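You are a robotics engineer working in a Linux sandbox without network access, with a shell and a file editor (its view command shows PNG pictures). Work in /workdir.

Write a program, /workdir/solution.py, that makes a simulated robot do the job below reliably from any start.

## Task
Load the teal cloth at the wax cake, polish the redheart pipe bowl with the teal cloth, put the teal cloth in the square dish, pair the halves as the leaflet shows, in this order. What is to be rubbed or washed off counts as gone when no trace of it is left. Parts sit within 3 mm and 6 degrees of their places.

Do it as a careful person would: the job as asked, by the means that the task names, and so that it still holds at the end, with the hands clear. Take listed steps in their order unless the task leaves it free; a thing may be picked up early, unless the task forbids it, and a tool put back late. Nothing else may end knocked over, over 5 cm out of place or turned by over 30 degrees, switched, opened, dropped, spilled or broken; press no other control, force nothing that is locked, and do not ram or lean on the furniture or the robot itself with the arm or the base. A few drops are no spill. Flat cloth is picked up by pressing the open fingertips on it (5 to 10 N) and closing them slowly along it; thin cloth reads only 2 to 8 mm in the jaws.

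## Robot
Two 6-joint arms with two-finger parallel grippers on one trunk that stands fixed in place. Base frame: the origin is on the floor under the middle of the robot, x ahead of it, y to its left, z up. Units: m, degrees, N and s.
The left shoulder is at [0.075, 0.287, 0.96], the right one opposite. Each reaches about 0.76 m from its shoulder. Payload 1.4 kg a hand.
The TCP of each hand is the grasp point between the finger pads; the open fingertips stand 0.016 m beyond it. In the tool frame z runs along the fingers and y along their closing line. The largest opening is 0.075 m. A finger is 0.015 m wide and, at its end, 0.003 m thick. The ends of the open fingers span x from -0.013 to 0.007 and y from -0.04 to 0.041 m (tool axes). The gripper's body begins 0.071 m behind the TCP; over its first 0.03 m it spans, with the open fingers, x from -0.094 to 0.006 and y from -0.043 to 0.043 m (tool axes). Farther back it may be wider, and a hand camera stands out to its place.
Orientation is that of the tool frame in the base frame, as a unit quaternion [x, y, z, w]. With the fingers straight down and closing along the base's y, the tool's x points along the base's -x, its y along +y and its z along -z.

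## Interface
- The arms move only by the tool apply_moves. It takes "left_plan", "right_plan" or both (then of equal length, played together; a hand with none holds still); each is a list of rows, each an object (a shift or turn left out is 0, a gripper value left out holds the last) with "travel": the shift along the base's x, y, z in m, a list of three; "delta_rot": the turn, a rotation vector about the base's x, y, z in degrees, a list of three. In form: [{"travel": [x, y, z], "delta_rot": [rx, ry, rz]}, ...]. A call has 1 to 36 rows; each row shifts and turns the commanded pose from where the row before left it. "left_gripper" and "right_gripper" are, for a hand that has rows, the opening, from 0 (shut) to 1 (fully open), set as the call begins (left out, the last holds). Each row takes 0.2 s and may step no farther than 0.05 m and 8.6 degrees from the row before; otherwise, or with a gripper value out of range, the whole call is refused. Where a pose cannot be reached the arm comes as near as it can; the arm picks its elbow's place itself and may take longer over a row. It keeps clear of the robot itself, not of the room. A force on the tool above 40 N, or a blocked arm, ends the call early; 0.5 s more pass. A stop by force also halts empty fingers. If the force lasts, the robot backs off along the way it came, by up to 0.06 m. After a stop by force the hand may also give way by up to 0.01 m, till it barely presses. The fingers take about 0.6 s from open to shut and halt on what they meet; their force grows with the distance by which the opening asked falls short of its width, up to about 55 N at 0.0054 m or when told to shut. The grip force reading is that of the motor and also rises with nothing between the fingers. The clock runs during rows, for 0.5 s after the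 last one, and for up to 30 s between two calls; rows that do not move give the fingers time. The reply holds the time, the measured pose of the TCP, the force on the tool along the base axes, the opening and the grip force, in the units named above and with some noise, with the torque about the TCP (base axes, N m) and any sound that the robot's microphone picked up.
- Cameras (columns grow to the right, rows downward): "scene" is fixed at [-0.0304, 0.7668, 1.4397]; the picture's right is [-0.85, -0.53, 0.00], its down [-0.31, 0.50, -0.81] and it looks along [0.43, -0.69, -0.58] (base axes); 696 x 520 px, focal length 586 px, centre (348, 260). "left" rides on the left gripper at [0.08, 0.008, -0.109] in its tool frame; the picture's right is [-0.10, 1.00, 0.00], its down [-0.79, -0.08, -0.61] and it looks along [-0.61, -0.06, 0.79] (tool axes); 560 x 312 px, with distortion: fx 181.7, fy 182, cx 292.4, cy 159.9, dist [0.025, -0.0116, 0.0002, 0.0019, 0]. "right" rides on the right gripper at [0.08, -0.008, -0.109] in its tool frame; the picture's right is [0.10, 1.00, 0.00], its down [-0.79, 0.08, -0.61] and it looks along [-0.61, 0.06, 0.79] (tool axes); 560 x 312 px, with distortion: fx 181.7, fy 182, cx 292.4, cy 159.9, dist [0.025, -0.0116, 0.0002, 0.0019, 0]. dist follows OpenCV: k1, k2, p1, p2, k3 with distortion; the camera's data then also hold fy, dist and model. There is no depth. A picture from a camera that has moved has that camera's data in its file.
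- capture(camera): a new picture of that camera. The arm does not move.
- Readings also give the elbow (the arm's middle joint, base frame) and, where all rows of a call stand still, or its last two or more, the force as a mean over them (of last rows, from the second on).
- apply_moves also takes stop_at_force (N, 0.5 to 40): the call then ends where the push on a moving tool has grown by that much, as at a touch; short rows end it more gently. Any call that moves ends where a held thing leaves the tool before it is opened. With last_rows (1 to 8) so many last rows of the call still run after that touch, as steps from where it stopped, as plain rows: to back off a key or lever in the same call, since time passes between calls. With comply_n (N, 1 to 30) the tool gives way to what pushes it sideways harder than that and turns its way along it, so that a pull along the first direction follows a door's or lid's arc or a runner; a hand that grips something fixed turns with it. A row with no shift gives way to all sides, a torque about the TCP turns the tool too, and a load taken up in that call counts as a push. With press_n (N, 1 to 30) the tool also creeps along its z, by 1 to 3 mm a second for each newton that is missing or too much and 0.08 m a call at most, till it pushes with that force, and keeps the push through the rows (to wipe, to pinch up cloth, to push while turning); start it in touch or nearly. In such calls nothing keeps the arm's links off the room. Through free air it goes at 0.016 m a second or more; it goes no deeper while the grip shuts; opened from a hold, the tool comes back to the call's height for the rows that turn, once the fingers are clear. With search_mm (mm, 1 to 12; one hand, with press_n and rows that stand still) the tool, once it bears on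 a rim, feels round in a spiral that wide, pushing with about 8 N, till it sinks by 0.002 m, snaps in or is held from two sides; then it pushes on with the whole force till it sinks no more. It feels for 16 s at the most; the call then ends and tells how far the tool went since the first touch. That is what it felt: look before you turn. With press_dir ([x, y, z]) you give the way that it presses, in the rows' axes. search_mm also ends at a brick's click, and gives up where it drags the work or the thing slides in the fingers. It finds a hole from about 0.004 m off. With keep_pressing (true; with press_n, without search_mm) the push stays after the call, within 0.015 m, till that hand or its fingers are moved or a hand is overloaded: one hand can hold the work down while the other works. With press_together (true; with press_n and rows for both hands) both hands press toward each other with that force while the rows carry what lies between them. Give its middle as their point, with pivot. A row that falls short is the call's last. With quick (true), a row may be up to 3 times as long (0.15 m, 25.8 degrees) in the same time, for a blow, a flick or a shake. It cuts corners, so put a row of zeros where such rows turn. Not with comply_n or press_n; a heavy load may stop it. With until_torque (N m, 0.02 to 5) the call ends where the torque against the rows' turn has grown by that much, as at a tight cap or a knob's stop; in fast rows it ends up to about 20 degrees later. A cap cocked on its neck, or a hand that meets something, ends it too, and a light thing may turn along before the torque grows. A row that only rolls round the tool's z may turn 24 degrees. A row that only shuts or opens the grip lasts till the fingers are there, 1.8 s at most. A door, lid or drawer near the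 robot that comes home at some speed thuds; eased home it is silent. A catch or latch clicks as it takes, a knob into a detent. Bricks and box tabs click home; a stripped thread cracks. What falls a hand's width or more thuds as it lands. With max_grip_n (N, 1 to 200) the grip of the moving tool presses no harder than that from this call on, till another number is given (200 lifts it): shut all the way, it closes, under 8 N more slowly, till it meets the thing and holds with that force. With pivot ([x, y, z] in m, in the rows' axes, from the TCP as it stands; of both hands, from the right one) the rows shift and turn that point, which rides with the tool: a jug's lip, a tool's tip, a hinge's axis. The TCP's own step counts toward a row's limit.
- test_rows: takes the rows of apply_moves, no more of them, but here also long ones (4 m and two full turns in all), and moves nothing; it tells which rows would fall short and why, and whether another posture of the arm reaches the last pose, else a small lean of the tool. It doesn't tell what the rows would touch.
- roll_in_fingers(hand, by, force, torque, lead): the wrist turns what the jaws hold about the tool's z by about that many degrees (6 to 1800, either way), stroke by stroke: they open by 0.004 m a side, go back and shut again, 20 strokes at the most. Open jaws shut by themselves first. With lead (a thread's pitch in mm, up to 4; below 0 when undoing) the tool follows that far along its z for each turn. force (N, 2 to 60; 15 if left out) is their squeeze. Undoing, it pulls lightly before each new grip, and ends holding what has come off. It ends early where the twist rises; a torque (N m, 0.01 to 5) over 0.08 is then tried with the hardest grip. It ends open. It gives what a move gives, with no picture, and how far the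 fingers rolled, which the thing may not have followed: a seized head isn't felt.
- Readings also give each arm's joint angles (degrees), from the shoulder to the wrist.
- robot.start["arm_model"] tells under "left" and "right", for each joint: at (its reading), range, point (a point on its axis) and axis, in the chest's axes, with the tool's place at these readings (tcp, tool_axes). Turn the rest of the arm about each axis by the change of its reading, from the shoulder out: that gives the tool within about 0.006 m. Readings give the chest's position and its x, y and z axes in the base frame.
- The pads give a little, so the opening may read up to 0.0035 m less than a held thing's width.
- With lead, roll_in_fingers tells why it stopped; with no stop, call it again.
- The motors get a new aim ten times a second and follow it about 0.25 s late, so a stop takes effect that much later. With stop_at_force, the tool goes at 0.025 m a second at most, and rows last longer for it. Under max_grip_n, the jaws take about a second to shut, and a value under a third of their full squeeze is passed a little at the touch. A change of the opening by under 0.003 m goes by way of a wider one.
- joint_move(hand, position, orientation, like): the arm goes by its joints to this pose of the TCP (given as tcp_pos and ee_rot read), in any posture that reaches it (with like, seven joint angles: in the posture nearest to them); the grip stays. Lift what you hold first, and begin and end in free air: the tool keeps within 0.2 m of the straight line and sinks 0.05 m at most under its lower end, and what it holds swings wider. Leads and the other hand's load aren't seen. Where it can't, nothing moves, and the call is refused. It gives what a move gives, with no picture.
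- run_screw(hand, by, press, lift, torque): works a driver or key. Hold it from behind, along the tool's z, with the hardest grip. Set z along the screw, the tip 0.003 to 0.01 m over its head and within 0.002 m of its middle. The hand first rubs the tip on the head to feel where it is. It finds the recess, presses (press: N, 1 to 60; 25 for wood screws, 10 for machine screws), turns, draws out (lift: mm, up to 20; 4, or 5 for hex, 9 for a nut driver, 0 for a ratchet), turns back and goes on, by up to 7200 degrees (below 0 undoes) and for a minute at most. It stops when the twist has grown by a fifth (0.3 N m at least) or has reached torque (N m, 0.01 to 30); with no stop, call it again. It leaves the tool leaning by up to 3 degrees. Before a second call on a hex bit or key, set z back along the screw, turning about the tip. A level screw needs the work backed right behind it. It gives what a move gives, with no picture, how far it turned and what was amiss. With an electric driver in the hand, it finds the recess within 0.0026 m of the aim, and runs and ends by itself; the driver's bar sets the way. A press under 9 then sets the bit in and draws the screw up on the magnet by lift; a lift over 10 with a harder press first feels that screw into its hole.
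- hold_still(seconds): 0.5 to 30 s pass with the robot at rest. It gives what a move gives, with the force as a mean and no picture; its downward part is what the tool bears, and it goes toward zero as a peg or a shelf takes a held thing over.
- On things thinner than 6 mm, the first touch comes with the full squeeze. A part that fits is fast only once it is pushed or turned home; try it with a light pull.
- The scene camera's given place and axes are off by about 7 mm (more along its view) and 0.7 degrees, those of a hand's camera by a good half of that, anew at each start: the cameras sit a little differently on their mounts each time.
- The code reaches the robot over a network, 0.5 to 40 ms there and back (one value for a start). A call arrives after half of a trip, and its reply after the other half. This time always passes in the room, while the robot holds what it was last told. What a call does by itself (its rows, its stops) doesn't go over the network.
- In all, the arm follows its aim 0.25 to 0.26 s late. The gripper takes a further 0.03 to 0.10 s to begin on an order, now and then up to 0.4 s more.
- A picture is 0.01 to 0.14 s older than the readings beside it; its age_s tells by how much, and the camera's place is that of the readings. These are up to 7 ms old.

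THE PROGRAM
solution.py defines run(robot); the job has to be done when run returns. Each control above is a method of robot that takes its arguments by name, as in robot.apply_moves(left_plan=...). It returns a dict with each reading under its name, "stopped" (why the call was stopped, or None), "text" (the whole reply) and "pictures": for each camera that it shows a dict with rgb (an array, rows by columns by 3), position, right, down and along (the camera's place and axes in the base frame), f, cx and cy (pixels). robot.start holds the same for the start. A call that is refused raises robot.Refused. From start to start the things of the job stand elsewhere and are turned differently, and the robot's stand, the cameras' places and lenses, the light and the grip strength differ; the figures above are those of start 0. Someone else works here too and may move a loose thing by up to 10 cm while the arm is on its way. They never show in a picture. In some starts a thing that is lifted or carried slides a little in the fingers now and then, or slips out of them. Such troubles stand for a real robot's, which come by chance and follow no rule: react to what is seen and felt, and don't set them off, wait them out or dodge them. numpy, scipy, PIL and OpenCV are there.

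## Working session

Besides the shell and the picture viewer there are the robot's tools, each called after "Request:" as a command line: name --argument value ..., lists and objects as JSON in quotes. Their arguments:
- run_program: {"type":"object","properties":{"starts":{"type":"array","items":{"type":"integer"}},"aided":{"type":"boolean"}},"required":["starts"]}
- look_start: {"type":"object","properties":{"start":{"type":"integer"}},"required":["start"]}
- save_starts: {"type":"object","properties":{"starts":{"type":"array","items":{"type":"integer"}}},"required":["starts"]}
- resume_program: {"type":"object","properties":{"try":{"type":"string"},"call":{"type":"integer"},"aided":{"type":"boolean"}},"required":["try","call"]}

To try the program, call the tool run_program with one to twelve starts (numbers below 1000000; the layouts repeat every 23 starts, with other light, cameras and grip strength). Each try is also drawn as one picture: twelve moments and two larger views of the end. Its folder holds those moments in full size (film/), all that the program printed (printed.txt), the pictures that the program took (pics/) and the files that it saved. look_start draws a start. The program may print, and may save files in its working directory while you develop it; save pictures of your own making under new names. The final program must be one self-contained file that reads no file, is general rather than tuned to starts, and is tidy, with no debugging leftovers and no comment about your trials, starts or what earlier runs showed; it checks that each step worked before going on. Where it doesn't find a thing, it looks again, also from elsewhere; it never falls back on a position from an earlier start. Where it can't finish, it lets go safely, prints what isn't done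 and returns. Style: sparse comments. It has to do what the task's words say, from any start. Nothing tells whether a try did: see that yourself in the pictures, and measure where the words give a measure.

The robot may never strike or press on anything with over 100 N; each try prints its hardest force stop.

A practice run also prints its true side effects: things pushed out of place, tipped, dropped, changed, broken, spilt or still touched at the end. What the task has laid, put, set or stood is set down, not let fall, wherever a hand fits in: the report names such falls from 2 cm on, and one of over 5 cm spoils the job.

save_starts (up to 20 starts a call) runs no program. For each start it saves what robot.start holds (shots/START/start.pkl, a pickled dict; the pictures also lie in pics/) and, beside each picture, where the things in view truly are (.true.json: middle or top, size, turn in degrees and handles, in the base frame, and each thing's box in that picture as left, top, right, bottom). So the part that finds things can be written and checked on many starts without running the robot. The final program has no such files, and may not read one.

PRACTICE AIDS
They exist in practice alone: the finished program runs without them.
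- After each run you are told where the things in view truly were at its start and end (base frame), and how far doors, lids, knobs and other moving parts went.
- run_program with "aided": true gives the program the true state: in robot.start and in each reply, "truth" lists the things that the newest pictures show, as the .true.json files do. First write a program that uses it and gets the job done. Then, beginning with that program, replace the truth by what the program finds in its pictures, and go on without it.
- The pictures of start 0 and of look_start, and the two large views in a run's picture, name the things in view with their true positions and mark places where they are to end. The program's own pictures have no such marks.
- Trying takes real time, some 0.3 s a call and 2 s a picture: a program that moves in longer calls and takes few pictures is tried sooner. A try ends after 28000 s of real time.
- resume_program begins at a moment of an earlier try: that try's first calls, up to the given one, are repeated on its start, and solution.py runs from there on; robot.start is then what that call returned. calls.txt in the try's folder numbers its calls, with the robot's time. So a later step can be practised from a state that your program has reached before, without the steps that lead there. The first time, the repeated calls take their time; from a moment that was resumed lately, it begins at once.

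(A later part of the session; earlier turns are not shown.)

View /workdir/v/a.jpg

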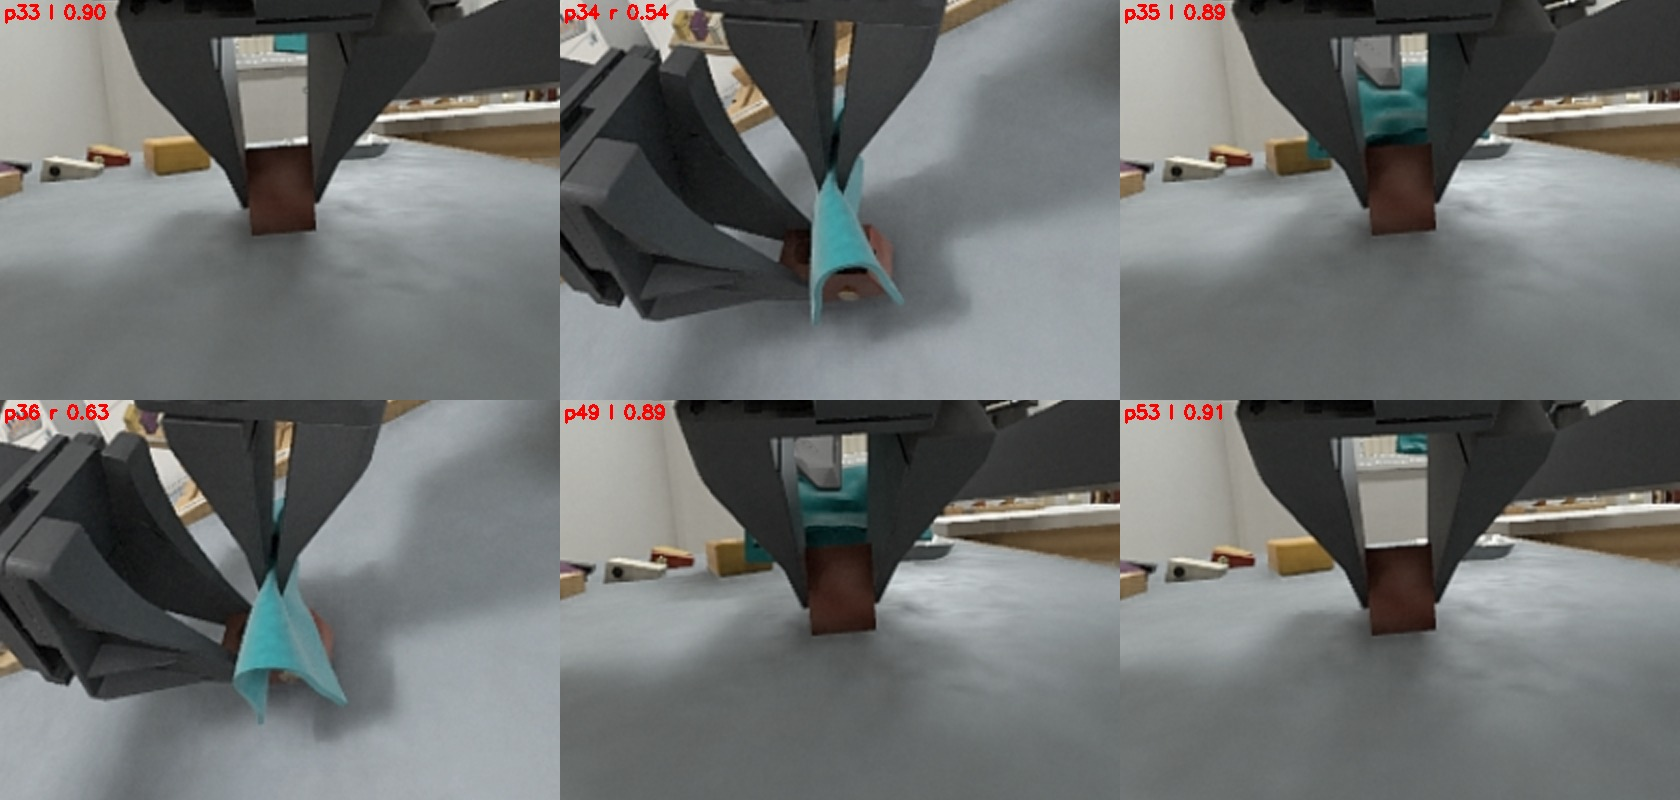

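```bash
cd /workdir && wc -l src/*.py && cat solution.py && cat src/a_kin.py src/b_shapes.py
```

```text
  152 src/a_kin.py
  149 src/b_shapes.py
  230 src/c_view.py
  232 src/d_arms.py
  388 src/e_world.py
  134 src/f_plan.py
  268 src/g_hands.py
  163 src/h_job.py
   25 src/hooks.py
 1741 total
import sys; sys.path[:0]=['/workdir','/workdir/src']
import dev
from h_job import *
def run(robot):
    r=dev.Rec(robot); w=Job(r)
    try:
        w.begin()
        for step in (w.bench_bowl,w.take_cloth,w.load_cloth,w.polish,w.put_cloth): w.persist(step,tries=2)
        for n in ('redheart bowl','redheart stem','boxwood bowl','boxwood stem'): w.persist(w.pair,n,tries=3)
        for a in w.arms: w.park(a)
    except Trouble as e: print(e)
    finally: r.save()
from collections import namedtuple

import numpy as np
import cv2
from scipy import ndimage
from scipy.linalg import block_diag
from scipy.spatial import ConvexHull, cKDTree
from scipy.spatial.transform import Rotation

from hooks import trace, snap, true  # dev

TABLE = 0.74
SIDE = {'left': 1, 'right': -1}
FLIP = np.diag([-1., 1., -1.])
UPPER, FORE, FORE_BEND = 0.264, np.hypot(0.245, 0.06), np.degrees(np.arctan2(0.06, 0.245))
WRIST_LINK, WRIST_TO_TCP = 0.074, np.array([0.044, 0., 0.1663])
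# Joints: azimuth, shoulder, elbow, wrist pitch, wrist yaw, roll; signed alike for both arms.
Q_LOW = np.array([-140., -80., 24., -84., -80., -113.])
Q_HIGH = np.array([140., 112., 168., 84., 80., 113.])


def axis_turn(k, deg):
    a = np.radians(np.asarray(deg, float))
    i, j = (k + 1) % 3, (k + 2) % 3
    R = np.zeros(a.shape + (3, 3))
    R[..., k, k] = 1
    R[..., i, i] = R[..., j, j] = np.cos(a)
    R[..., j, i], R[..., i, j] = np.sin(a), -np.sin(a)
    return R


def rx(deg):
    return axis_turn(0, deg)


def ry(deg):
    return axis_turn(1, deg)


def rz(deg):
    return axis_turn(2, deg)


def pose(R=np.eye(3), p=(0, 0, 0)):
    R, p = np.asarray(R, float), np.asarray(p, float)
    T = np.zeros(np.broadcast_shapes(R.shape[:-2], p.shape[:-1]) + (4, 4))
    T[..., :3, :3], T[..., :3, 3], T[..., 3, 3] = R, p, 1
    return T


def shift(x=0., y=0., z=0.):
    return pose(p=(x, y, z))


def inv(T):
    return np.linalg.inv(T)


def apply(T, P):
    return np.asarray(P, float) @ np.swapaxes(T[..., :3, :3], -1, -2) + (T[..., None, :3, 3] if T.ndim > 2 else T[:3, 3])


def rotvec(R):
    return Rotation.from_matrix(R[..., :3, :3]).as_rotvec(degrees=True)


def turn(v):
    return Rotation.from_rotvec(v, degrees=True).as_matrix()


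def yaw_of(T):
    return np.degrees(np.arctan2(T[..., 1, 0], T[..., 0, 0]))


def wrap(deg):
    return (deg + 180) % 360 - 180


def norm(v, axis=-1):
    return np.linalg.norm(v, axis=axis)


def aim(azimuth, tilt):
    """Fingers down, leaning forward by tilt toward the azimuth, closing level."""
    return rz(azimuth) @ ry(-np.asarray(tilt, float)) @ FLIP


def blend(A, B, s):
    s = np.asarray(s, float)[..., None]
    return pose(turn(s * rotvec(B[:3, :3] @ A[:3, :3].T)) @ A[:3, :3], A[:3, 3] + s * (B[:3, 3] - A[:3, 3]))


def between(A, B):
    """Shift and turn (degrees) that take pose A to pose B, in base axes."""
    turned = B[..., :3, :3] @ np.swapaxes(A[..., :3, :3], -1, -2)
    return np.concatenate([B[..., :3, 3] - A[..., :3, 3], rotvec(turned)], -1)


def nudged(T, d):
    return pose(turn(d[..., 3:]) @ T[..., :3, :3], T[..., :3, 3] + d[..., :3])


def spread(mm, deg):
    return np.diag(np.r_[np.broadcast_to(mm, 3) / 1000, np.broadcast_to(deg, 3)] ** 2)


def on_table(x, y, yaw=0.):
    return pose(rz(yaw), np.stack(np.broadcast_arrays(x, y, TABLE), -1))


def ramp(x, zero, one):
    return np.clip((x - zero) / (one - zero), 0, 1)


def chain(side, q):
    """Tool pose and the points shoulder, elbow, wrist pitch, wrist centre."""
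    q = np.asarray(q, float)
    A = rz(q[..., 0])
    shoulder = np.array([0.06, 0.3 * side, 0.96]) + 0.02 * A[..., 0]
    elbow = shoulder + UPPER * (A @ ry(q[..., 1]))[..., 2]
    wrist = elbow + FORE * (A @ ry(q[..., 1] + q[..., 2] - FORE_BEND))[..., 2]
    B = A @ ry(q[..., 1] + q[..., 2] + q[..., 3] - 180)
    centre = wrist - WRIST_LINK * B[..., 2]
    R = B @ rx(q[..., 4]) @ rz(q[..., 5]) @ FLIP
    return pose(R, centre + R @ WRIST_TO_TCP), (shoulder, elbow, wrist, centre)


def fk(side, q):
    return chain(side, q)[0]


def ik(side, T):
    """Joint angles for tool poses; NaN where the arm is too short."""
    R = T[..., :3, :3]
    c = T[..., :3, 3] - R @ WRIST_TO_TCP - np.array([0.06, 0.3 * side, 0.96])
    azimuth = np.degrees(np.arctan2(c[..., 1], c[..., 0]))
    M = rz(-azimuth) @ R @ FLIP
    pitch = np.arctan2(M[..., 0, 2], M[..., 2, 2])
    yaw = -np.degrees(np.arcsin(np.clip(M[..., 1, 2], -1, 1)))
    roll = np.degrees(np.arctan2(M[..., 1, 0], M[..., 1, 1]))
    out = np.hypot(c[..., 0], c[..., 1]) - 0.02 + WRIST_LINK * np.sin(pitch)
    up = c[..., 2] + WRIST_LINK * np.cos(pitch)
    with np.errstate(invalid='ignore'):
        bend = np.arccos((out ** 2 + up ** 2 - UPPER ** 2 - FORE ** 2) / (2 * UPPER * FORE))
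    lean = np.degrees(np.arctan2(out, up) - np.arctan2(FORE * np.sin(bend), UPPER + FORE * np.cos(bend)))
    elbow = np.degrees(bend) + FORE_BEND
    return np.stack([azimuth, lean, elbow, np.degrees(pitch) + 180 - lean - elbow, yaw, roll], -1)


def joint_room(q):
    """Degrees left to the nearest joint limit; negative where out of reach."""
    return np.nan_to_num(np.minimum(q - Q_LOW, Q_HIGH - q).min(-1), nan=-99.)
from a_kin import *


class Solid:
    """A convex body with its face planes and its edges."""

    def __init__(self, points):
        points = np.asarray(points, float)
        hull = ConvexHull(points)
        self.points = points[hull.vertices]
        self.planes = hull.equations[np.unique(hull.equations.round(5) + 0., axis=0, return_index=True)[1]]
        on = np.abs(self.points @ self.planes[:, :3].T + self.planes[:, 3]) < 1e-6
        self.edges = []
        for i in range(len(on)):
            for j in range(i):
                faces = np.flatnonzero(on[i] & on[j])
                if len(faces) == 2:
                    self.edges.append([self.points[i], self.points[j], *self.planes[faces, :3]])

    def distance(self, P):
        return (P @ self.planes[:, :3].T + self.planes[:, 3]).max(-1)

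    def hides(self, eye, P, grow=0.):
        """Whether the body lies between the eye and the points."""
        a = self.planes[:, :3] @ eye + self.planes[:, 3] - grow
        b = P @ self.planes[:, :3].T + self.planes[:, 3] - grow
        with np.errstate(divide='ignore', invalid='ignore'):
            t = a / (a - b)
        enter = np.where(a > 0, np.where(b > 0, 2, t), 0).max(-1)
        leave = np.where((a <= 0) & (b > 0), t, 1).min(-1)
        return enter < leave


def box(x, y, z):
    return Solid([(a, b, c) for a in x for b in y for c in z])


def outline(points, normal):
    return [[a, b, normal, normal] for a, b in zip(points, np.roll(points, -1, 0))]


def rectangle(x, y, z):
    return np.array([(x[0], y[0], z), (x[1], y[0], z), (x[1], y[1], z), (x[0], y[1], z)])


class Shape:
    """Solids, further edges to look for, and lumps that only hide things or get in the way."""

    def __init__(self, solids, marks=(), lumps=()):
        self.solids, self.lumps = list(solids), list(lumps)
        self.edges = np.array([e for s in solids for e in s.edges] + list(marks), float)
        self.is_mark = np.arange(len(self.edges)) >= len(self.edges) - len(marks)
        self.points = np.vstack([s.points for s in solids] or self.edges[:, 0])
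        self.middle = self.points.mean(0)
        groups = [s.points for s in solids] if len(solids) > 1 else [np.vstack([self.points] + [s.points for s in lumps])]
        self.boxes = [(shift(*(P.max(0) + P.min(0)) / 2), np.ptp(P, axis=0) / 2) for P in groups]
        mix = np.random.default_rng(0).dirichlet(np.full(len(self.points), 0.3), 40)
        self.probes = self.middle + 0.85 * (np.vstack([self.points, mix @ self.points]) - self.middle)


UP = np.array([0., 0., 1.])
LENGTH, WIDTH, SLOPE = 0.0447, 0.0258, 15.3
SEAT = pose(ry(SLOPE), (0, 0, 0.0286))
STUD = {'bowl': np.array([0.0074, 0., 0.0112]), 'stem': np.array([0.0087, 0., 0.0093])}
STUD_RADIUS = 0.0044


def ring(radius, count):
    return radius * rz(np.arange(count) * 360 / count)[..., 0]


def half_block(kind):
    """Bowl and stem are a block cut on a slope. Each rests on its z = 0, with its studs toward +x."""
    level = 0. if kind == 'bowl' else 0.0434
    corners = [(x * LENGTH / 2, y * WIDTH / 2, z) for x in (-1, 1) for y in (-1, 1)
               for z in (level, SEAT[2, 3] - x * LENGTH / 2 * np.tan(np.radians(SLOPE)))]
    disc = STUD[kind] + ring(STUD_RADIUS, 8)[:, [0, 2, 1]]
    studs = [Solid(np.vstack([disc + (0, y * 0.0131, 0), disc + (0, y * 0.0172, 0)])) for y in (-1, 1)]
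    if kind == 'stem':
        return Shape([Solid(apply(inv(SEAT), corners))], (), studs)
    hole = apply(SEAT, ring(0.0077, 12) * (1.037, 1, 1) + (-0.0078, 0, 0))
    return Shape([Solid(corners)], outline(hole, SEAT[:3, 2]), studs)


RACK_TOP, POCKET_DEPTH = 0.015, 0.005
WOODS = {'boxwood': 'wood', 'purpleheart': 'purple', 'holly': 'pale', 'ebony': 'dark', 'redheart': 'red'}
POCKETS = {wood: shift(0, (2 - k) * 0.0619, RACK_TOP - POCKET_DEPTH) for k, wood in enumerate(WOODS)}


def rack_shape():
    marks = outline(rectangle((-0.0437, -0.03), (-0.1553, 0.1553), RACK_TOP), UP)
    for T in POCKETS.values():
        rim = outline(apply(T, rectangle((-0.0235, 0.0235), (-0.0141, 0.0141), POCKET_DEPTH)), UP)
        marks += [rim[0], rim[2], rim[3]]
    shape = Shape([box((-0.0477, 0.0364), (-0.1649, 0.1649), (0, RACK_TOP)),
                   box((0.0239, 0.0365), (-0.1495, 0.1495), (RACK_TOP, 0.0397))], marks)
    along = np.linspace(-1, 1, 21)
    shape.probes = np.array([(x, y * 0.147, z) for y in along for x, z in
                             ((-0.0477, 0.005), (-0.022, 0.015), (0., 0.015), (0.024, 0.022), (0.024, 0.036))])
    shape.around = np.array([(x, y * 0.15, z) for y in along for x, z in ((-0.057, 0), (-0.037, 0.015), (0.036, 0.048))]
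                            + [(x, y, 0.005) for x in np.linspace(-0.045, 0.02, 6) for y in (-0.19, -0.176, 0.176, 0.19)])
    return shape


def dish_shape():
    x, y, c = 0.0625, 0.0525, 0.014
    rim = [[np.array(a) * (s, s, 1), np.array(b) * (s, s, 1), UP, UP] for s in (1, -1)
           for a, b in (((c - x, y, 0.016), (x - c, y, 0.016)), ((x, c - y, 0.016), (x, y - c, 0.016)))]
    return Shape([], rim, [box((-x, x), (-y, y), (0, 0.016))])


SHAPES = {'bowl': half_block('bowl'), 'stem': half_block('stem'), 'rack': rack_shape(), 'dish': dish_shape(),
          'wax': Shape([box((-0.0245, 0.0245), (-0.037, 0.037), (0, 0.0295))]),
          'cloth': Shape([], outline(rectangle((-0.0425, 0.0425), (-0.05, 0.05), 0.003), UP), [box((-0.0425, 0.0425), (-0.05, 0.05), (0, 0.005))])}

FINGER_NEAR = np.array([(0.006, 0.00265, 0.0147), (0.006, 0.0049, 0.), (0.006, 0.0084, -0.015), (0.006, 0.0218, -0.046)])
FINGER_FAR = np.array([(-0.003, 0, 0.016), (-0.0155, 0, 0.005), (-0.0298, 0.0008, -0.012), (-0.046, 0.002, -0.03)])
TIP = np.array([0.0015, 0., 0.016])


def hand_outline(gap, side):
    """The open gripper's outline in its own camera: the ends of each edge and the way out of it."""
    ahead = (0.6, 0, 0.8)
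    edges = [(a, b, (0, 1, 0)) for a, b in zip(FINGER_NEAR, FINGER_NEAR[1:])]
    edges += [(a, b, (0, -1, 0)) for a, b in zip(FINGER_FAR, FINGER_FAR[1:])]
    edges += [((0.006, 0, 0.0147), (0.006, 0.0018, 0.0147), ahead)]
    edges = np.array(edges) + np.array([1, 1, 0])[:, None] * (0, gap / 2, 0)
    across = [((0.006, gap / 2 - 0.019, -0.0632), (0.006, gap / 2 - 0.033, -0.0632), ahead),
              ((0.006, -0.002, -0.0734), (0.006, -0.012, -0.0734), ahead)]
    return np.concatenate([edges, edges * (1, -1, 1), np.array(across) * (1, side, 1)])


def hand_pieces(gap):
    """Corners of convex pieces that together cover the gripper."""
    root = [(x, y, z) for x, z in ((0.007, -0.056), (0.007, -0.076), (-0.09, -0.076)) for y in (0.002, 0.0265)]
    pad = FINGER_NEAR * (1, 0, 1)
    finger = [np.vstack([FINGER_NEAR[:3], pad[:3], FINGER_FAR[:3]]), np.vstack([FINGER_NEAR[2:], pad[2:], FINGER_FAR[2:], root])]
    pieces = [(piece + (0, gap / 2, 0)) * (1, s, 1) for piece in finger for s in (1, -1)]
    return pieces + [np.array([(x, y, z) for x in (-0.094, 0.007) for y in (-0.056, 0.056) for z in (-0.0625, -0.1, -0.14)])]


def hand_balls(gap, side):
    """Balls (x, y, z, radius) that stand for the hand in clearance checks; the camera comes last."""
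    finger = np.array([(5, 14, 1.5), (-4, 14, 1.5), (4, 4, 2.3), (-12, 4, 2.3), (2, -12, 4), (-12, -12, 4), (-25, -12, 4),
                       (-2, -32, 8), (-21, -32, 8), (-40, -32, 8), (-6, -55, 13), (-30, -55, 13), (-55, -55, 13), (-80, -62, 13)]) / 1000
    balls = [(x, s * (gap / 2 + r), z, r) for x, z, r in finger for s in (1, -1)]
    balls += [(x, y, -0.092, 0.025) for x in (-0.018, -0.07) for y in (-0.028, 0.028)]
    balls += [(-0.044, 0, -0.14, 0.04), (0.015, 0, -0.125, 0.012), (0.048, 0, -0.117, 0.012), (0.08, side * 0.008, -0.109, 0.017)]
    return np.array(balls)
```

```bash
cd /workdir && cat src/c_view.py src/d_arms.py
```

```text
from b_shapes import *


class View:
    """One picture with its camera model. T is the camera's pose in the base frame."""

    def __init__(self, picture):
        self.rgb = np.ascontiguousarray(picture['rgb'], np.float32)
        u, _, vt = np.linalg.svd(np.column_stack([picture['right'], picture['down'], picture['along']]))
        self.T = pose(u @ vt, picture['position'])
        self.f = np.array([picture['f'], picture.get('fy', picture['f'])])
        self.c = np.array([picture['cx'], picture['cy']]) - 0.5
        self.dist = np.asarray(picture.get('dist', np.zeros(5)), float)
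        self.size = np.array(self.rgb.shape[1::-1])
        self.hidden = np.zeros(self.rgb.shape[:2], bool)

    def pixels(self, P):
        """Pixels of points given in the camera's frame."""
        k1, k2, p1, p2, _ = self.dist
        depth = np.maximum(P[..., 2], 1e-3)
        x, y = np.clip(P[..., 0] / depth, -2.2, 2.2), np.clip(P[..., 1] / depth, -2.2, 2.2)
        r2 = np.minimum(x * x + y * y, 3.6)
        k = 1 + k1 * r2 + k2 * r2 * r2
        return np.stack([x * k + 2 * p1 * x * y + p2 * (r2 + 2 * x * x),
                         y * k + p1 * (r2 + 2 * y * y) + 2 * p2 * x * y], -1) * self.f + self.c

    def project(self, P):
        return self.pixels(apply(inv(self.T), P))

    def rays(self, uv):
        uv = np.asarray(uv, float)
        P = np.concatenate([(uv - self.c) / self.f, np.ones(uv.shape[:-1] + (1,))], -1)
        for _ in range(5):
            P[..., :2] += (uv - self.pixels(P)) / self.f
        return P

    def on_level(self, uv, z):
        d = self.rays(uv) @ self.T[:3, :3].T
        return self.T[:3, 3] + d * (z - self.T[2, 3]) / np.minimum(d[..., 2:], -1e-3)

    def shows(self, uv, border=3, unhidden=True):
        inside = ((uv > border) & (uv < self.size - 1 - border)).all(-1)
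        u, v = np.moveaxis(np.clip(np.rint(uv), 0, self.size - 1).astype(int), -1, 0)
        return inside & ~(self.hidden[v, u] & unhidden)

    def sample(self, image, uv):
        flat = uv.reshape(len(uv), -1, 2).astype(np.float32)
        out = cv2.remap(image, flat, None, cv2.INTER_CUBIC, borderMode=cv2.BORDER_REPLICATE)
        return out.reshape(uv.shape[:-1] + image.shape[2:])

    def depth(self, P):
        return (P - self.T[:3, 3]) @ self.T[:3, 2]

    def cover(self, pieces, grow=0):
        """The pixels that convex pieces, given by their corners, cover."""
        mask = np.zeros(self.hidden.shape, np.uint8)
        for P in pieces:
            if self.depth(P).max() > 0.02:
                hull = cv2.convexHull(np.rint(self.project(P) * 16).astype(np.int32))
                cv2.fillConvexPoly(mask, hull, 1, cv2.LINE_8, 4)
        return cv2.dilate(mask, cv2.getStructuringElement(cv2.MORPH_ELLIPSE, (2 * grow + 1,) * 2)) > 0

    def read_colours(self):
        """How much each pixel looks like each material, judged against the table's own colour."""
        log = np.log(cv2.GaussianBlur(self.rgb, (0, 0), 0.6) + 6)
        tint = np.dstack([log[..., 0] - log[..., 1], log[..., 2] - log[..., 1], log.mean(2)])
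        uv = np.stack(np.meshgrid(np.arange(2, self.size[0], 5), np.arange(2, self.size[1], 5)), -1).reshape(-1, 2)
        x, y, _ = self.on_level(uv, TABLE).T
        samples = tint[uv[:, 1], uv[:, 0]]
        plain = self.shows(uv) & (norm(samples[:, :2]) < 0.3) & (samples[:, 2] > 4.1)
        near = plain & (x > 0.22) & (x < 0.7) & (y > -0.35) & (y < 0.5)
        samples = samples[near if near.sum() > 200 else plain if plain.any() else slice(None)]
        blueness = samples[:, 1] - samples[:, 0]
        self.tint = tint - np.median(samples[blueness >= np.median(blueness)], 0).astype(np.float32)
        a, b, light = np.moveaxis(self.tint, -1, 0)
        hue, vivid = np.degrees(np.arctan2(b, a)), np.hypot(a, b)

        def hued(middle, width, least):
            return ramp(np.abs(wrap(hue - middle)), width + 8, width) * ramp(vivid, 0.55 * least, least)

        self.maps = {
            'table': ramp(vivid, 0.13, 0.07) * ramp(light, -1.1, -0.8),
            'wood': hued(-64, 14, 0.4),
            'pale': ramp(vivid, 0.36, 0.26) * ramp(0.55 * a - 0.83 * b, 0.05, 0.11) * ramp(light, -0.85, -0.6),
            'dark': ramp(light, -0.75, -1.15) * ramp(vivid, 0.45, 0.3),
            'purple': hued(34, 22, 0.33),
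            'red': hued(-18, 16, 0.36),
            'teal': hued(180, 30, 0.4)}


class Body:
    """A shape at a pose, with the covariance of that pose and how well the last fit bore it out."""

    def __init__(self, shape, T, cov=None, material=None):
        self.shape, self.T, self.material = shape, T, material
        self.cov = spread(0.01, 0.01) if cov is None else cov
        self.seen, self.support, self.merit, self.trust = 0, 0., 0., 0.

    def moved(self, T=None, cov=None):
        return Body(self.shape, self.T if T is None else T, self.cov if cov is None else cov, self.material)

    @property
    def middle(self):
        return apply(self.T, self.shape.middle)

    def pieces(self):
        return [apply(self.T, s.points) for s in self.shape.solids + self.shape.lumps]


def edge_points(view, body, blockers=()):
    """Visible points along a body's edges, with their pixels, their normals and the edge of each."""
    shape, T = body.shape, inv(view.T) @ body.T
    eye = inv(T)[:3, 3]
    A, B, n1, n2 = np.moveaxis(shape.edges, 1, 0)
    front1, front2 = ((eye - A) * n1).sum(1) > 0, ((eye - A) * n2).sum(1) > 0
    length = norm(view.pixels(apply(T, A)) - view.pixels(apply(T, B)))
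    trim = np.where(shape.is_mark & (length < 9), 0, 1.5)
    count = np.where(front1 | front2, np.clip(np.rint((length - 2 * trim) / 2), 1, 60), 0).astype(int)
    edge = np.repeat(np.arange(len(A)), count)
    s = (np.arange(len(edge)) - np.repeat(np.cumsum(count) - count, count) + 0.5) / count[edge]
    s = 0.5 + (s - 0.5) * np.maximum(1 - 2 * trim / np.maximum(length, 1e-3), 0)[edge]
    X = A[edge] + s[:, None] * (B - A)[edge]
    P = apply(T, X)
    uv = view.pixels(P)
    along = view.pixels(apply(T, X + 1e-3 * (B - A)[edge])) - uv
    along /= norm(along)[:, None] + 1e-12
    keep = view.shows(uv) & (P[:, 2] > 0.02)
    for solid in shape.lumps:
        keep &= ~solid.hides(eye, X)
    for solid in shape.solids if len(shape.solids) > 1 else ():
        keep &= ~solid.hides(eye, X, -2e-4)
    for other in blockers:
        if other is not body:
            back = inv(other.T) @ body.T
            for solid in other.shape.solids + other.shape.lumps:
                keep &= ~solid.hides(apply(back, eye), apply(back, X), -2e-4)
    rim = (front1 != front2)[edge]
    X, uv, along, edge, rim = X[keep], uv[keep], along[keep], edge[keep], rim[keep]
    i, j = cKDTree(uv).query_pairs(2.4, output_type='ndarray').T
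    clash = (edge[i] != edge[j]) & (np.abs((along[i] * along[j]).sum(1)) > 0.93)
    keep = ~np.isin(np.arange(len(uv)), np.r_[i[clash], j[clash]]) | rim | (trim == 0)[edge]
    return X[keep], uv[keep], np.column_stack([-along[:, 1], along[:, 0]])[keep], edge[keep]


def find_steps(view, uv, normal, edge, reach):
    """Offset along each normal to the colour step nearby, and that step's strength."""
    t = np.arange(-np.ceil(reach) - 3, np.ceil(reach) + 3.01, 0.5)
    along = np.column_stack([normal[:, 1], -normal[:, 0]])
    grid = uv[:, None, None] + t[:, None, None] * normal[:, None, None] + np.array([-0.6, 0.6])[:, None] * along[:, None, None]
    profile = view.sample(view.rgb, grid).mean(2)
    index = np.arange(len(uv))
    for step in (-1, 1):
        mate = np.clip(index + step, 0, len(uv) - 1)
        profile = 0.7 * profile + 0.3 * profile[np.where(edge[mate] == edge, mate, index)]
    g = norm(ndimage.gaussian_filter1d(profile, 1.3, axis=1, order=1, mode='nearest')) * 2
    contrast = g * 10 / np.sqrt(profile.mean(2).clip(0) + 15)
    peak = np.zeros(g.shape, bool)
    peak[:, 1:-1] = (g[:, 1:-1] >= g[:, :-2]) & (g[:, 1:-1] > g[:, 2:])
    score = np.where(peak & (np.abs(t) <= reach), contrast / (contrast + 12) * np.exp(-0.5 * (t / reach) ** 2), 0)
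    k = np.clip(score.argmax(1), 1, len(t) - 2)
    a, b, c = g[index, k - 1], g[index, k], g[index, k + 1]
    offset = t[k] + 0.25 * np.clip((c - a) / np.maximum(2 * b - a - c, 1e-6), -1, 1)
    return offset, np.where(score.max(1) > 0, contrast[index, k], 0)


def match(view, body, blockers, reach):
    X, uv, normal, edge = edge_points(view, body, blockers)
    if len(X) < 3:
        return X[:0], uv[:0], normal[:0], edge[:0], np.zeros(0)
    offset, strength = find_steps(view, uv, normal, edge, reach)
    return X, uv + offset[:, None] * normal, normal, edge, strength ** 2 / (strength ** 2 + 36)


def pulls(view, body, X, target, normal):
    """Pixel misses along the normals, and how they change as the points move."""
    P = apply(body.T, X)
    uv = view.project(P + 1e-5 * np.eye(4, 3, -1)[:, None])
    return P, ((target - uv[0]) * normal).sum(1), ((uv[1:] - uv[0]) * normal).sum(2).T * 1e5


def lever(P, g, T):
    return np.hstack([g, np.radians(np.cross(P - T[:3, 3], g))])


def fit(view, bodies, sway=None, blockers=(), reaches=(4, 2.5, 2), expected=()):
    """Moves the bodies, and the camera within its covariance sway, until their edges lie on the picture's."""
    camera = Body(None, view.T, sway)
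    movers = [camera] + list(bodies)
    first = list(expected) + [m.T for m in movers[len(expected):]]
    prior = block_diag(*[inv(m.cov) for m in movers])
    for reach in reaches:
        found = [match(view, b, blockers, reach) for b in bodies]
        for scale in (reach * 0.7, reach * 0.5, reach * 0.4):
            H = prior.copy()
            drive = prior @ np.concatenate([between(m.T, T) for m, T in zip(movers, first)])
            for k, (body, (X, target, normal, edge, trust)) in enumerate(zip(bodies, found), 1):
                body.seen, body.support = len(X), 0.
                if len(X):
                    P, miss, g = pulls(view, body, X, target, normal)
                    w = trust / (1 + (miss / scale) ** 2) ** 2
                    body.support = (trust / (1 + (miss / 0.9) ** 4)).mean()
                    w /= 0.4 ** 2 + np.bincount(edge, w)[edge] * 0.15 ** 2
                    J = np.hstack([-lever(P, g, view.T), lever(P, g, body.T)])
                    at = np.r_[0:6, 6 * k:6 * k + 6]
                    H[np.ix_(at, at)] += J.T @ (J * w[:, None])
                    drive[at] += J.T @ (w * miss)
            cov = inv(H)
            for m, d in zip(movers, (cov @ drive).reshape(-1, 6)):
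                m.T = nudged(m.T, d)
            view.T = camera.T
    for k, m in enumerate(movers):
        m.cov = cov[6 * k:6 * k + 6, 6 * k:6 * k + 6]
    return camera.cov


def home_in(view, probes, cov, seed=0):
    """Moves the camera, within its covariance, until points with weights lie on the images given with them."""
    rng = np.random.default_rng(seed)
    images = [np.where(view.hidden, 0.4, image).astype(np.float32) for image, _, _ in probes]
    P, weight = np.vstack([p[1] for p in probes]), np.concatenate([p[2] for p in probes])
    layer = np.concatenate([np.full(len(p[1]), k) for k, p in enumerate(probes)])
    mean, scatter, stiffness = np.zeros(6), cov, inv(cov)
    for step, blur in enumerate((4, 3, 2.5, 2, 1.5, 1.5, 1, 1, 1, 1)):
        stack = np.pad([cv2.GaussianBlur(i, (0, 0), blur) for i in images], ((0, 0), (1, 1), (1, 1)), constant_values=0.4)
        d = rng.multivariate_normal(mean, scatter, 1500 if step < 2 else 400)
        uv = np.clip(np.rint(view.pixels(apply(inv(nudged(view.T, d)), P))) + 1, 0, view.size + 1).astype(int)
        score = stack[layer, uv[..., 1], uv[..., 0]] @ weight / np.abs(weight).sum() - 0.0015 * (d @ stiffness * d).sum(1)
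        best = d[np.argsort(-score)[:35]]
        mean, scatter = best.mean(0), 1.3 * np.cov(best.T) + 0.15 * scatter
    view.T = nudged(view.T, mean)
from c_view import *

# How far a joint's command leads its reading while it moves down and up.
LAG = np.array([[-0.55, -2.1, -1.9, -0.9, -0.85, -0.95], [0.45, 1.7, 0.75, 1.5, 0.9, 1.0]])
OPEN = 0.075


class Trouble(Exception):
    """A step did not go as planned."""


class Calibration:
    """Kalman filter for where the hands truly are, in a frame that is pinned to the rack.

    Its state: the robot's x, y and heading, then for each arm six joint offsets and a twist that holds only locally.
    """
    LOCAL = spread(1.3, 0.35)

    def __init__(self):
        arm = block_diag(np.diag([1., 1.2, 1.5, 2.5, 2.5, 3.]) ** 2, self.LOCAL)
        self.x, self.P = np.zeros(27), block_diag(np.diag([0.012, 0.012, 0.7]) ** 2, arm, arm)
        self.last = {1: np.zeros(6), -1: np.zeros(6)}

    @staticmethod
    def block(side):
        return (slice(3, 9), slice(9, 15)) if side > 0 else (slice(15, 21), slice(21, 27))

    @staticmethod
    def base(x):
        return pose(rz(x[..., 2]), x[..., :3] * (1, 1, 0))

    def tool(self, side, q, x=None):
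        x = self.x if x is None else x
        offsets, local = self.block(side)
        return nudged(self.base(x) @ fk(side, q + x[..., offsets]), x[..., local])

    def joints(self, side, T):
        offsets, local = self.block(side)
        return ik(side, inv(self.base(self.x)) @ nudged(T, -self.x[local])) - self.x[offsets]

    def advance(self, side, q):
        local = self.block(side)[1]
        keep = np.ones(27)
        keep[local] = kept = 0.85 * np.exp(-norm(q - self.last[side]) / 40)
        self.x, self.P = self.x * keep, self.P * np.outer(keep, keep)
        self.P[local, local] += (1 - kept ** 2) * self.LOCAL
        self.last[side] = q

    def expect(self, side, q, mount):
        """The camera's pose, its covariance and how it depends on the state."""
        T = self.tool(side, q) @ mount
        J = between(T, self.tool(side, q, self.x + 1e-4 * np.eye(27)) @ mount).T * 1e4
        return T, J @ self.P @ J.T + spread(0.02, 0.005), J

    def learn(self, side, q, mount, T, cov):
        _, S, J = self.expect(side, q, mount)
        K = self.P @ J.T @ inv(S)
        for _ in range(3):
            self.x = self.x + K @ between(self.tool(side, q) @ mount, T)
        self.P = self.P - K @ (S - cov) @ K.T


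class Arm:
    """Rows shift the commanded pose, so that is tracked here, along with the friction of the joints."""

    def __init__(self, robot, name, calibration, arms):
        self.robot, self.name, self.side, self.calibration, self.arms = robot, name, SIDE[name], calibration, arms
        self.read(robot.start)
        self.command, self.lag = fk(self.side, self.q), LAG.copy()
        self.mount = inv(self.command) @ View(robot.start['pictures'][name]).T
        self.held, self.steadying = None, False

    def read(self, reply):
        self.gap = reply[self.name + '_finger_gap']
        self.force = np.array(reply[self.name + '_contact_force'])
        j, s = reply[self.name + '_joint angles'], self.side
        q = np.array([-s * j[0], j[1], j[3], j[4], s * (j[5] - 90), s * j[6]])
        # The pose is read more finely than the joints are.
        T = pose(Rotation.from_quat(reply[self.name + '_ee_rot']).as_matrix(), reply[self.name + '_tcp_pos'])
        weight = np.array([5e3, 5e3, 5e3, 14, 14, 14])
        J = np.vstack([between(fk(s, q), fk(s, q + 0.01 * np.eye(6))).T * 100 * weight[:, None], np.eye(6) * 25])
        self.q = q + np.linalg.lstsq(J, np.r_[between(fk(s, q), T) * weight, np.zeros(6)], rcond=None)[0]

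    @property
    def T(self):
        return self.calibration.tool(self.side, self.q)

    def joints(self, T):
        return self.calibration.joints(self.side, T)

    @property
    def q_command(self):
        return ik(self.side, self.command)

    def take(self, reply):
        for arm in self.arms:
            arm.read(reply)
            if reply['stopped']:
                arm.command = fk(arm.side, arm.q)
        if reply['stopped']:
            raise Trouble(f'the {self.name} arm was stopped: {reply["stopped"]}')

    def send(self, joints=(), rest=0, opening=None, **options):
        """Commands these joint angles, one a row."""
        poses = [self.command] + list(fk(self.side, np.clip(np.reshape(joints, (-1, 6)), Q_LOW - 4, Q_HIGH + 4)))
        rows = []
        for A, B in zip(poses, poses[1:]):
            step = between(A, B)
            n = int(max(1, np.ceil(norm(step[:3]) / 0.049), np.ceil(norm(step[3:]) / 8.5)))
            rows += [{'travel': (step[:3] / n).tolist(), 'delta_rot': (step[3:] / n).tolist()}] * n
        rows += [{}] * rest
        if opening is not None:
            options[self.name + '_gripper'] = float(np.clip(opening / OPEN, 0, 1))
        for i in range(0, len(rows), 36):
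            reply = self.robot.apply_moves(**{self.name + '_plan': rows[i:i + 36]}, **options)
            self.take(reply)
            if 'out of reach' in reply['text'] or 'short' in reply['text']:
                self.jump(self.q + self.lag.mean(0))
                raise Trouble(f'the {self.name} arm fell short of its path')
        self.command = poses[-1]

    def jump(self, q):
        """A move by joints, which sets the commanded pose outright."""
        T = fk(self.side, q)
        reply = self.robot.joint_move(hand=self.name, position=T[:3, 3].tolist(),
                                      orientation=Rotation.from_matrix(T[:3, :3]).as_quat().tolist())
        self.command = T
        self.take(reply)

    def follow(self, path, touching=False, **options):
        """Leads each joint by its friction, so that the readings follow the path."""
        path = np.reshape(path, (-1, 6))
        if not np.isfinite(path).all():
            raise Trouble(f'the {self.name} arm cannot reach that far')
        start, q, command = self.q, self.q, self.q_command
        way, commands = np.zeros(6, int), []
        for goal in path:
            moves = np.abs(goal - q) > 0.04
            way = np.where(moves, np.sign(goal - q), way).astype(int)
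            lag = self.lag[(way > 0) * 1, range(6)]
            if not commands and len(path) > 1:
                commands.append(np.where(moves, q + lag - 0.25 * way, command))
            command, q = np.where(moves, goal + lag, command), np.where(moves, goal, q)
            commands.append(command)
        self.send(commands, **options)
        for j in np.flatnonzero(way * (not touching)):
            up = int(way[j] > 0)
            lead = np.clip(command[j] - self.q[j], LAG[up, j] - 1.3, LAG[up, j] + 1.3)
            self.lag[up, j] += (lead - self.lag[up, j]) * (0.8 if abs(path[-1, j] - start[j]) < 2 else 0.4)

    def line(self, goal, step, start=None):
        """Joint angles along a straight line, easing off at the end."""
        start = self.T if start is None else start
        way = between(start, goal)
        n = int(max(1, np.ceil(norm(way[:3]) / step), np.ceil(norm(way[3:]) / 7)))
        s = np.arange(1, n + 1) / n
        if norm(way[:3]) > 0.006 * n:
            s = np.r_[s[:-1], 1 - 0.4 / n, 1 - 0.12 / n, 1]
        return self.joints(blend(start, goal, s))

    def go(self, goal, step=0.03, **options):
        self.follow(self.line(self.within_reach(goal), step), **options)

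    def lowest(self, T):
        """Height over the table of the lowest point of the hand and its load."""
        balls = hand_balls(self.gap, self.side)
        low = (apply(T, balls[:, :3])[..., 2] - balls[:, 3]).min(-1)
        if self.held:
            low = np.minimum(low, apply(T @ self.held.T, self.held.shape.points)[..., 2].min(-1))
        return low - TABLE

    def within_reach(self, T, point=TIP):
        """The pose, or the nearest one that leans the hand farther out about the point."""
        outward = rz(np.degrees(np.arctan2(T[1, 3] - 0.3 * self.side, T[0, 3] - 0.06)))[:, 1]
        axis = T[:3, 1] * np.sign(T[:3, 1] @ outward) if abs(T[:3, 1] @ outward) > 0.5 else outward
        leaned = nudged(T @ shift(*point), np.outer(np.arange(0, 20, 0.5), np.r_[0, 0, 0, -axis])) @ shift(*-np.asarray(point))
        return leaned[(joint_room(self.joints(leaned)) >= 0).argmax()]

    def rise(self, height, step=0.02):
        if self.lowest(self.T) < height - 0.008:
            self.go(self.within_reach(shift(z=height - self.lowest(self.T)) @ self.T), step)

    def travel(self, goal, height=0.06, **options):
        """Up, across by the joints with the hand kept above the things, and down to the goal."""
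        self.rise(height)
        above = self.within_reach(shift(z=max(0, height - self.lowest(goal))) @ goal)
        way = self.joints(above) - self.q
        if not np.isfinite(way).all():
            raise Trouble(f'the {self.name} arm cannot reach that far')
        n = int(np.ceil(np.abs(way * (1.3, 1, 0.8, 0.7, 0.7, 0.6)).max() / (4.5 if self.held else 7)))
        s = np.r_[0.4 / n, np.arange(1, n) / n, 1 - 0.45 / n, 1 - 0.12 / n, 1]
        path = self.q + s[:, None] * way
        T = self.calibration.tool(self.side, path)
        lift = np.clip(height - self.lowest(T), 0, 0.4 * np.minimum(s, 1 - s))
        raised = self.joints(pose(p=np.outer(lift, UP)) @ T)
        path = np.where((joint_room(raised) > -2)[:, None], raised, path)
        if above[2, 3] > goal[2, 3] + 0.002:
            path = np.vstack([path, self.line(goal, 0.012, above)])
        self.follow(path, **options)

    def relax(self, **options):
        """Takes the push off the joints without moving them."""
        self.send(self.q + self.lag.mean(0), **options)

    def grip(self, opening, force=200):
        self.send(rest=6 if opening == 0 else 3, opening=opening, max_grip_n=force)

    def miss(self, goal, point, q=None):
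        here = self.calibration.tool(self.side, self.q if q is None else q)
        return between(here @ shift(*point), goal @ shift(*point))

    def correction(self, goal, point, within, free):
        """Joint angles that bring a point of the tool nearest to where the goal has it."""
        q = self.q.copy()
        for _ in range(2):
            miss = self.miss(goal, point, q)
            J = ((miss - self.miss(goal, point, q + 0.01 * np.eye(6))) * 100 / within).T[:, free]
            q[free] += np.linalg.solve(J.T @ J + 0.03 * np.eye(len(free)), J.T @ (miss / within))
        return q

    def settle(self, goal, point, mm, deg, tries=4):
        """Small steps onto the goal. Shoulder and elbow move in jerks, so they are left alone where possible."""
        goal, within = self.within_reach(goal, point), np.sqrt(np.diag(spread(mm, deg)))
        for step in range(tries):
            if np.abs(self.miss(goal, point) / within).max() < 1:
                return step
            for free in ([0, 3, 4, 5], [0, 1, 3, 4, 5], [0, 1, 2, 3, 4, 5]):
                q = self.correction(goal, point, within, free)
                if np.abs(self.miss(goal, point, q) / within).max() < 0.7:
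                    break
            self.follow(q)
        return tries
```

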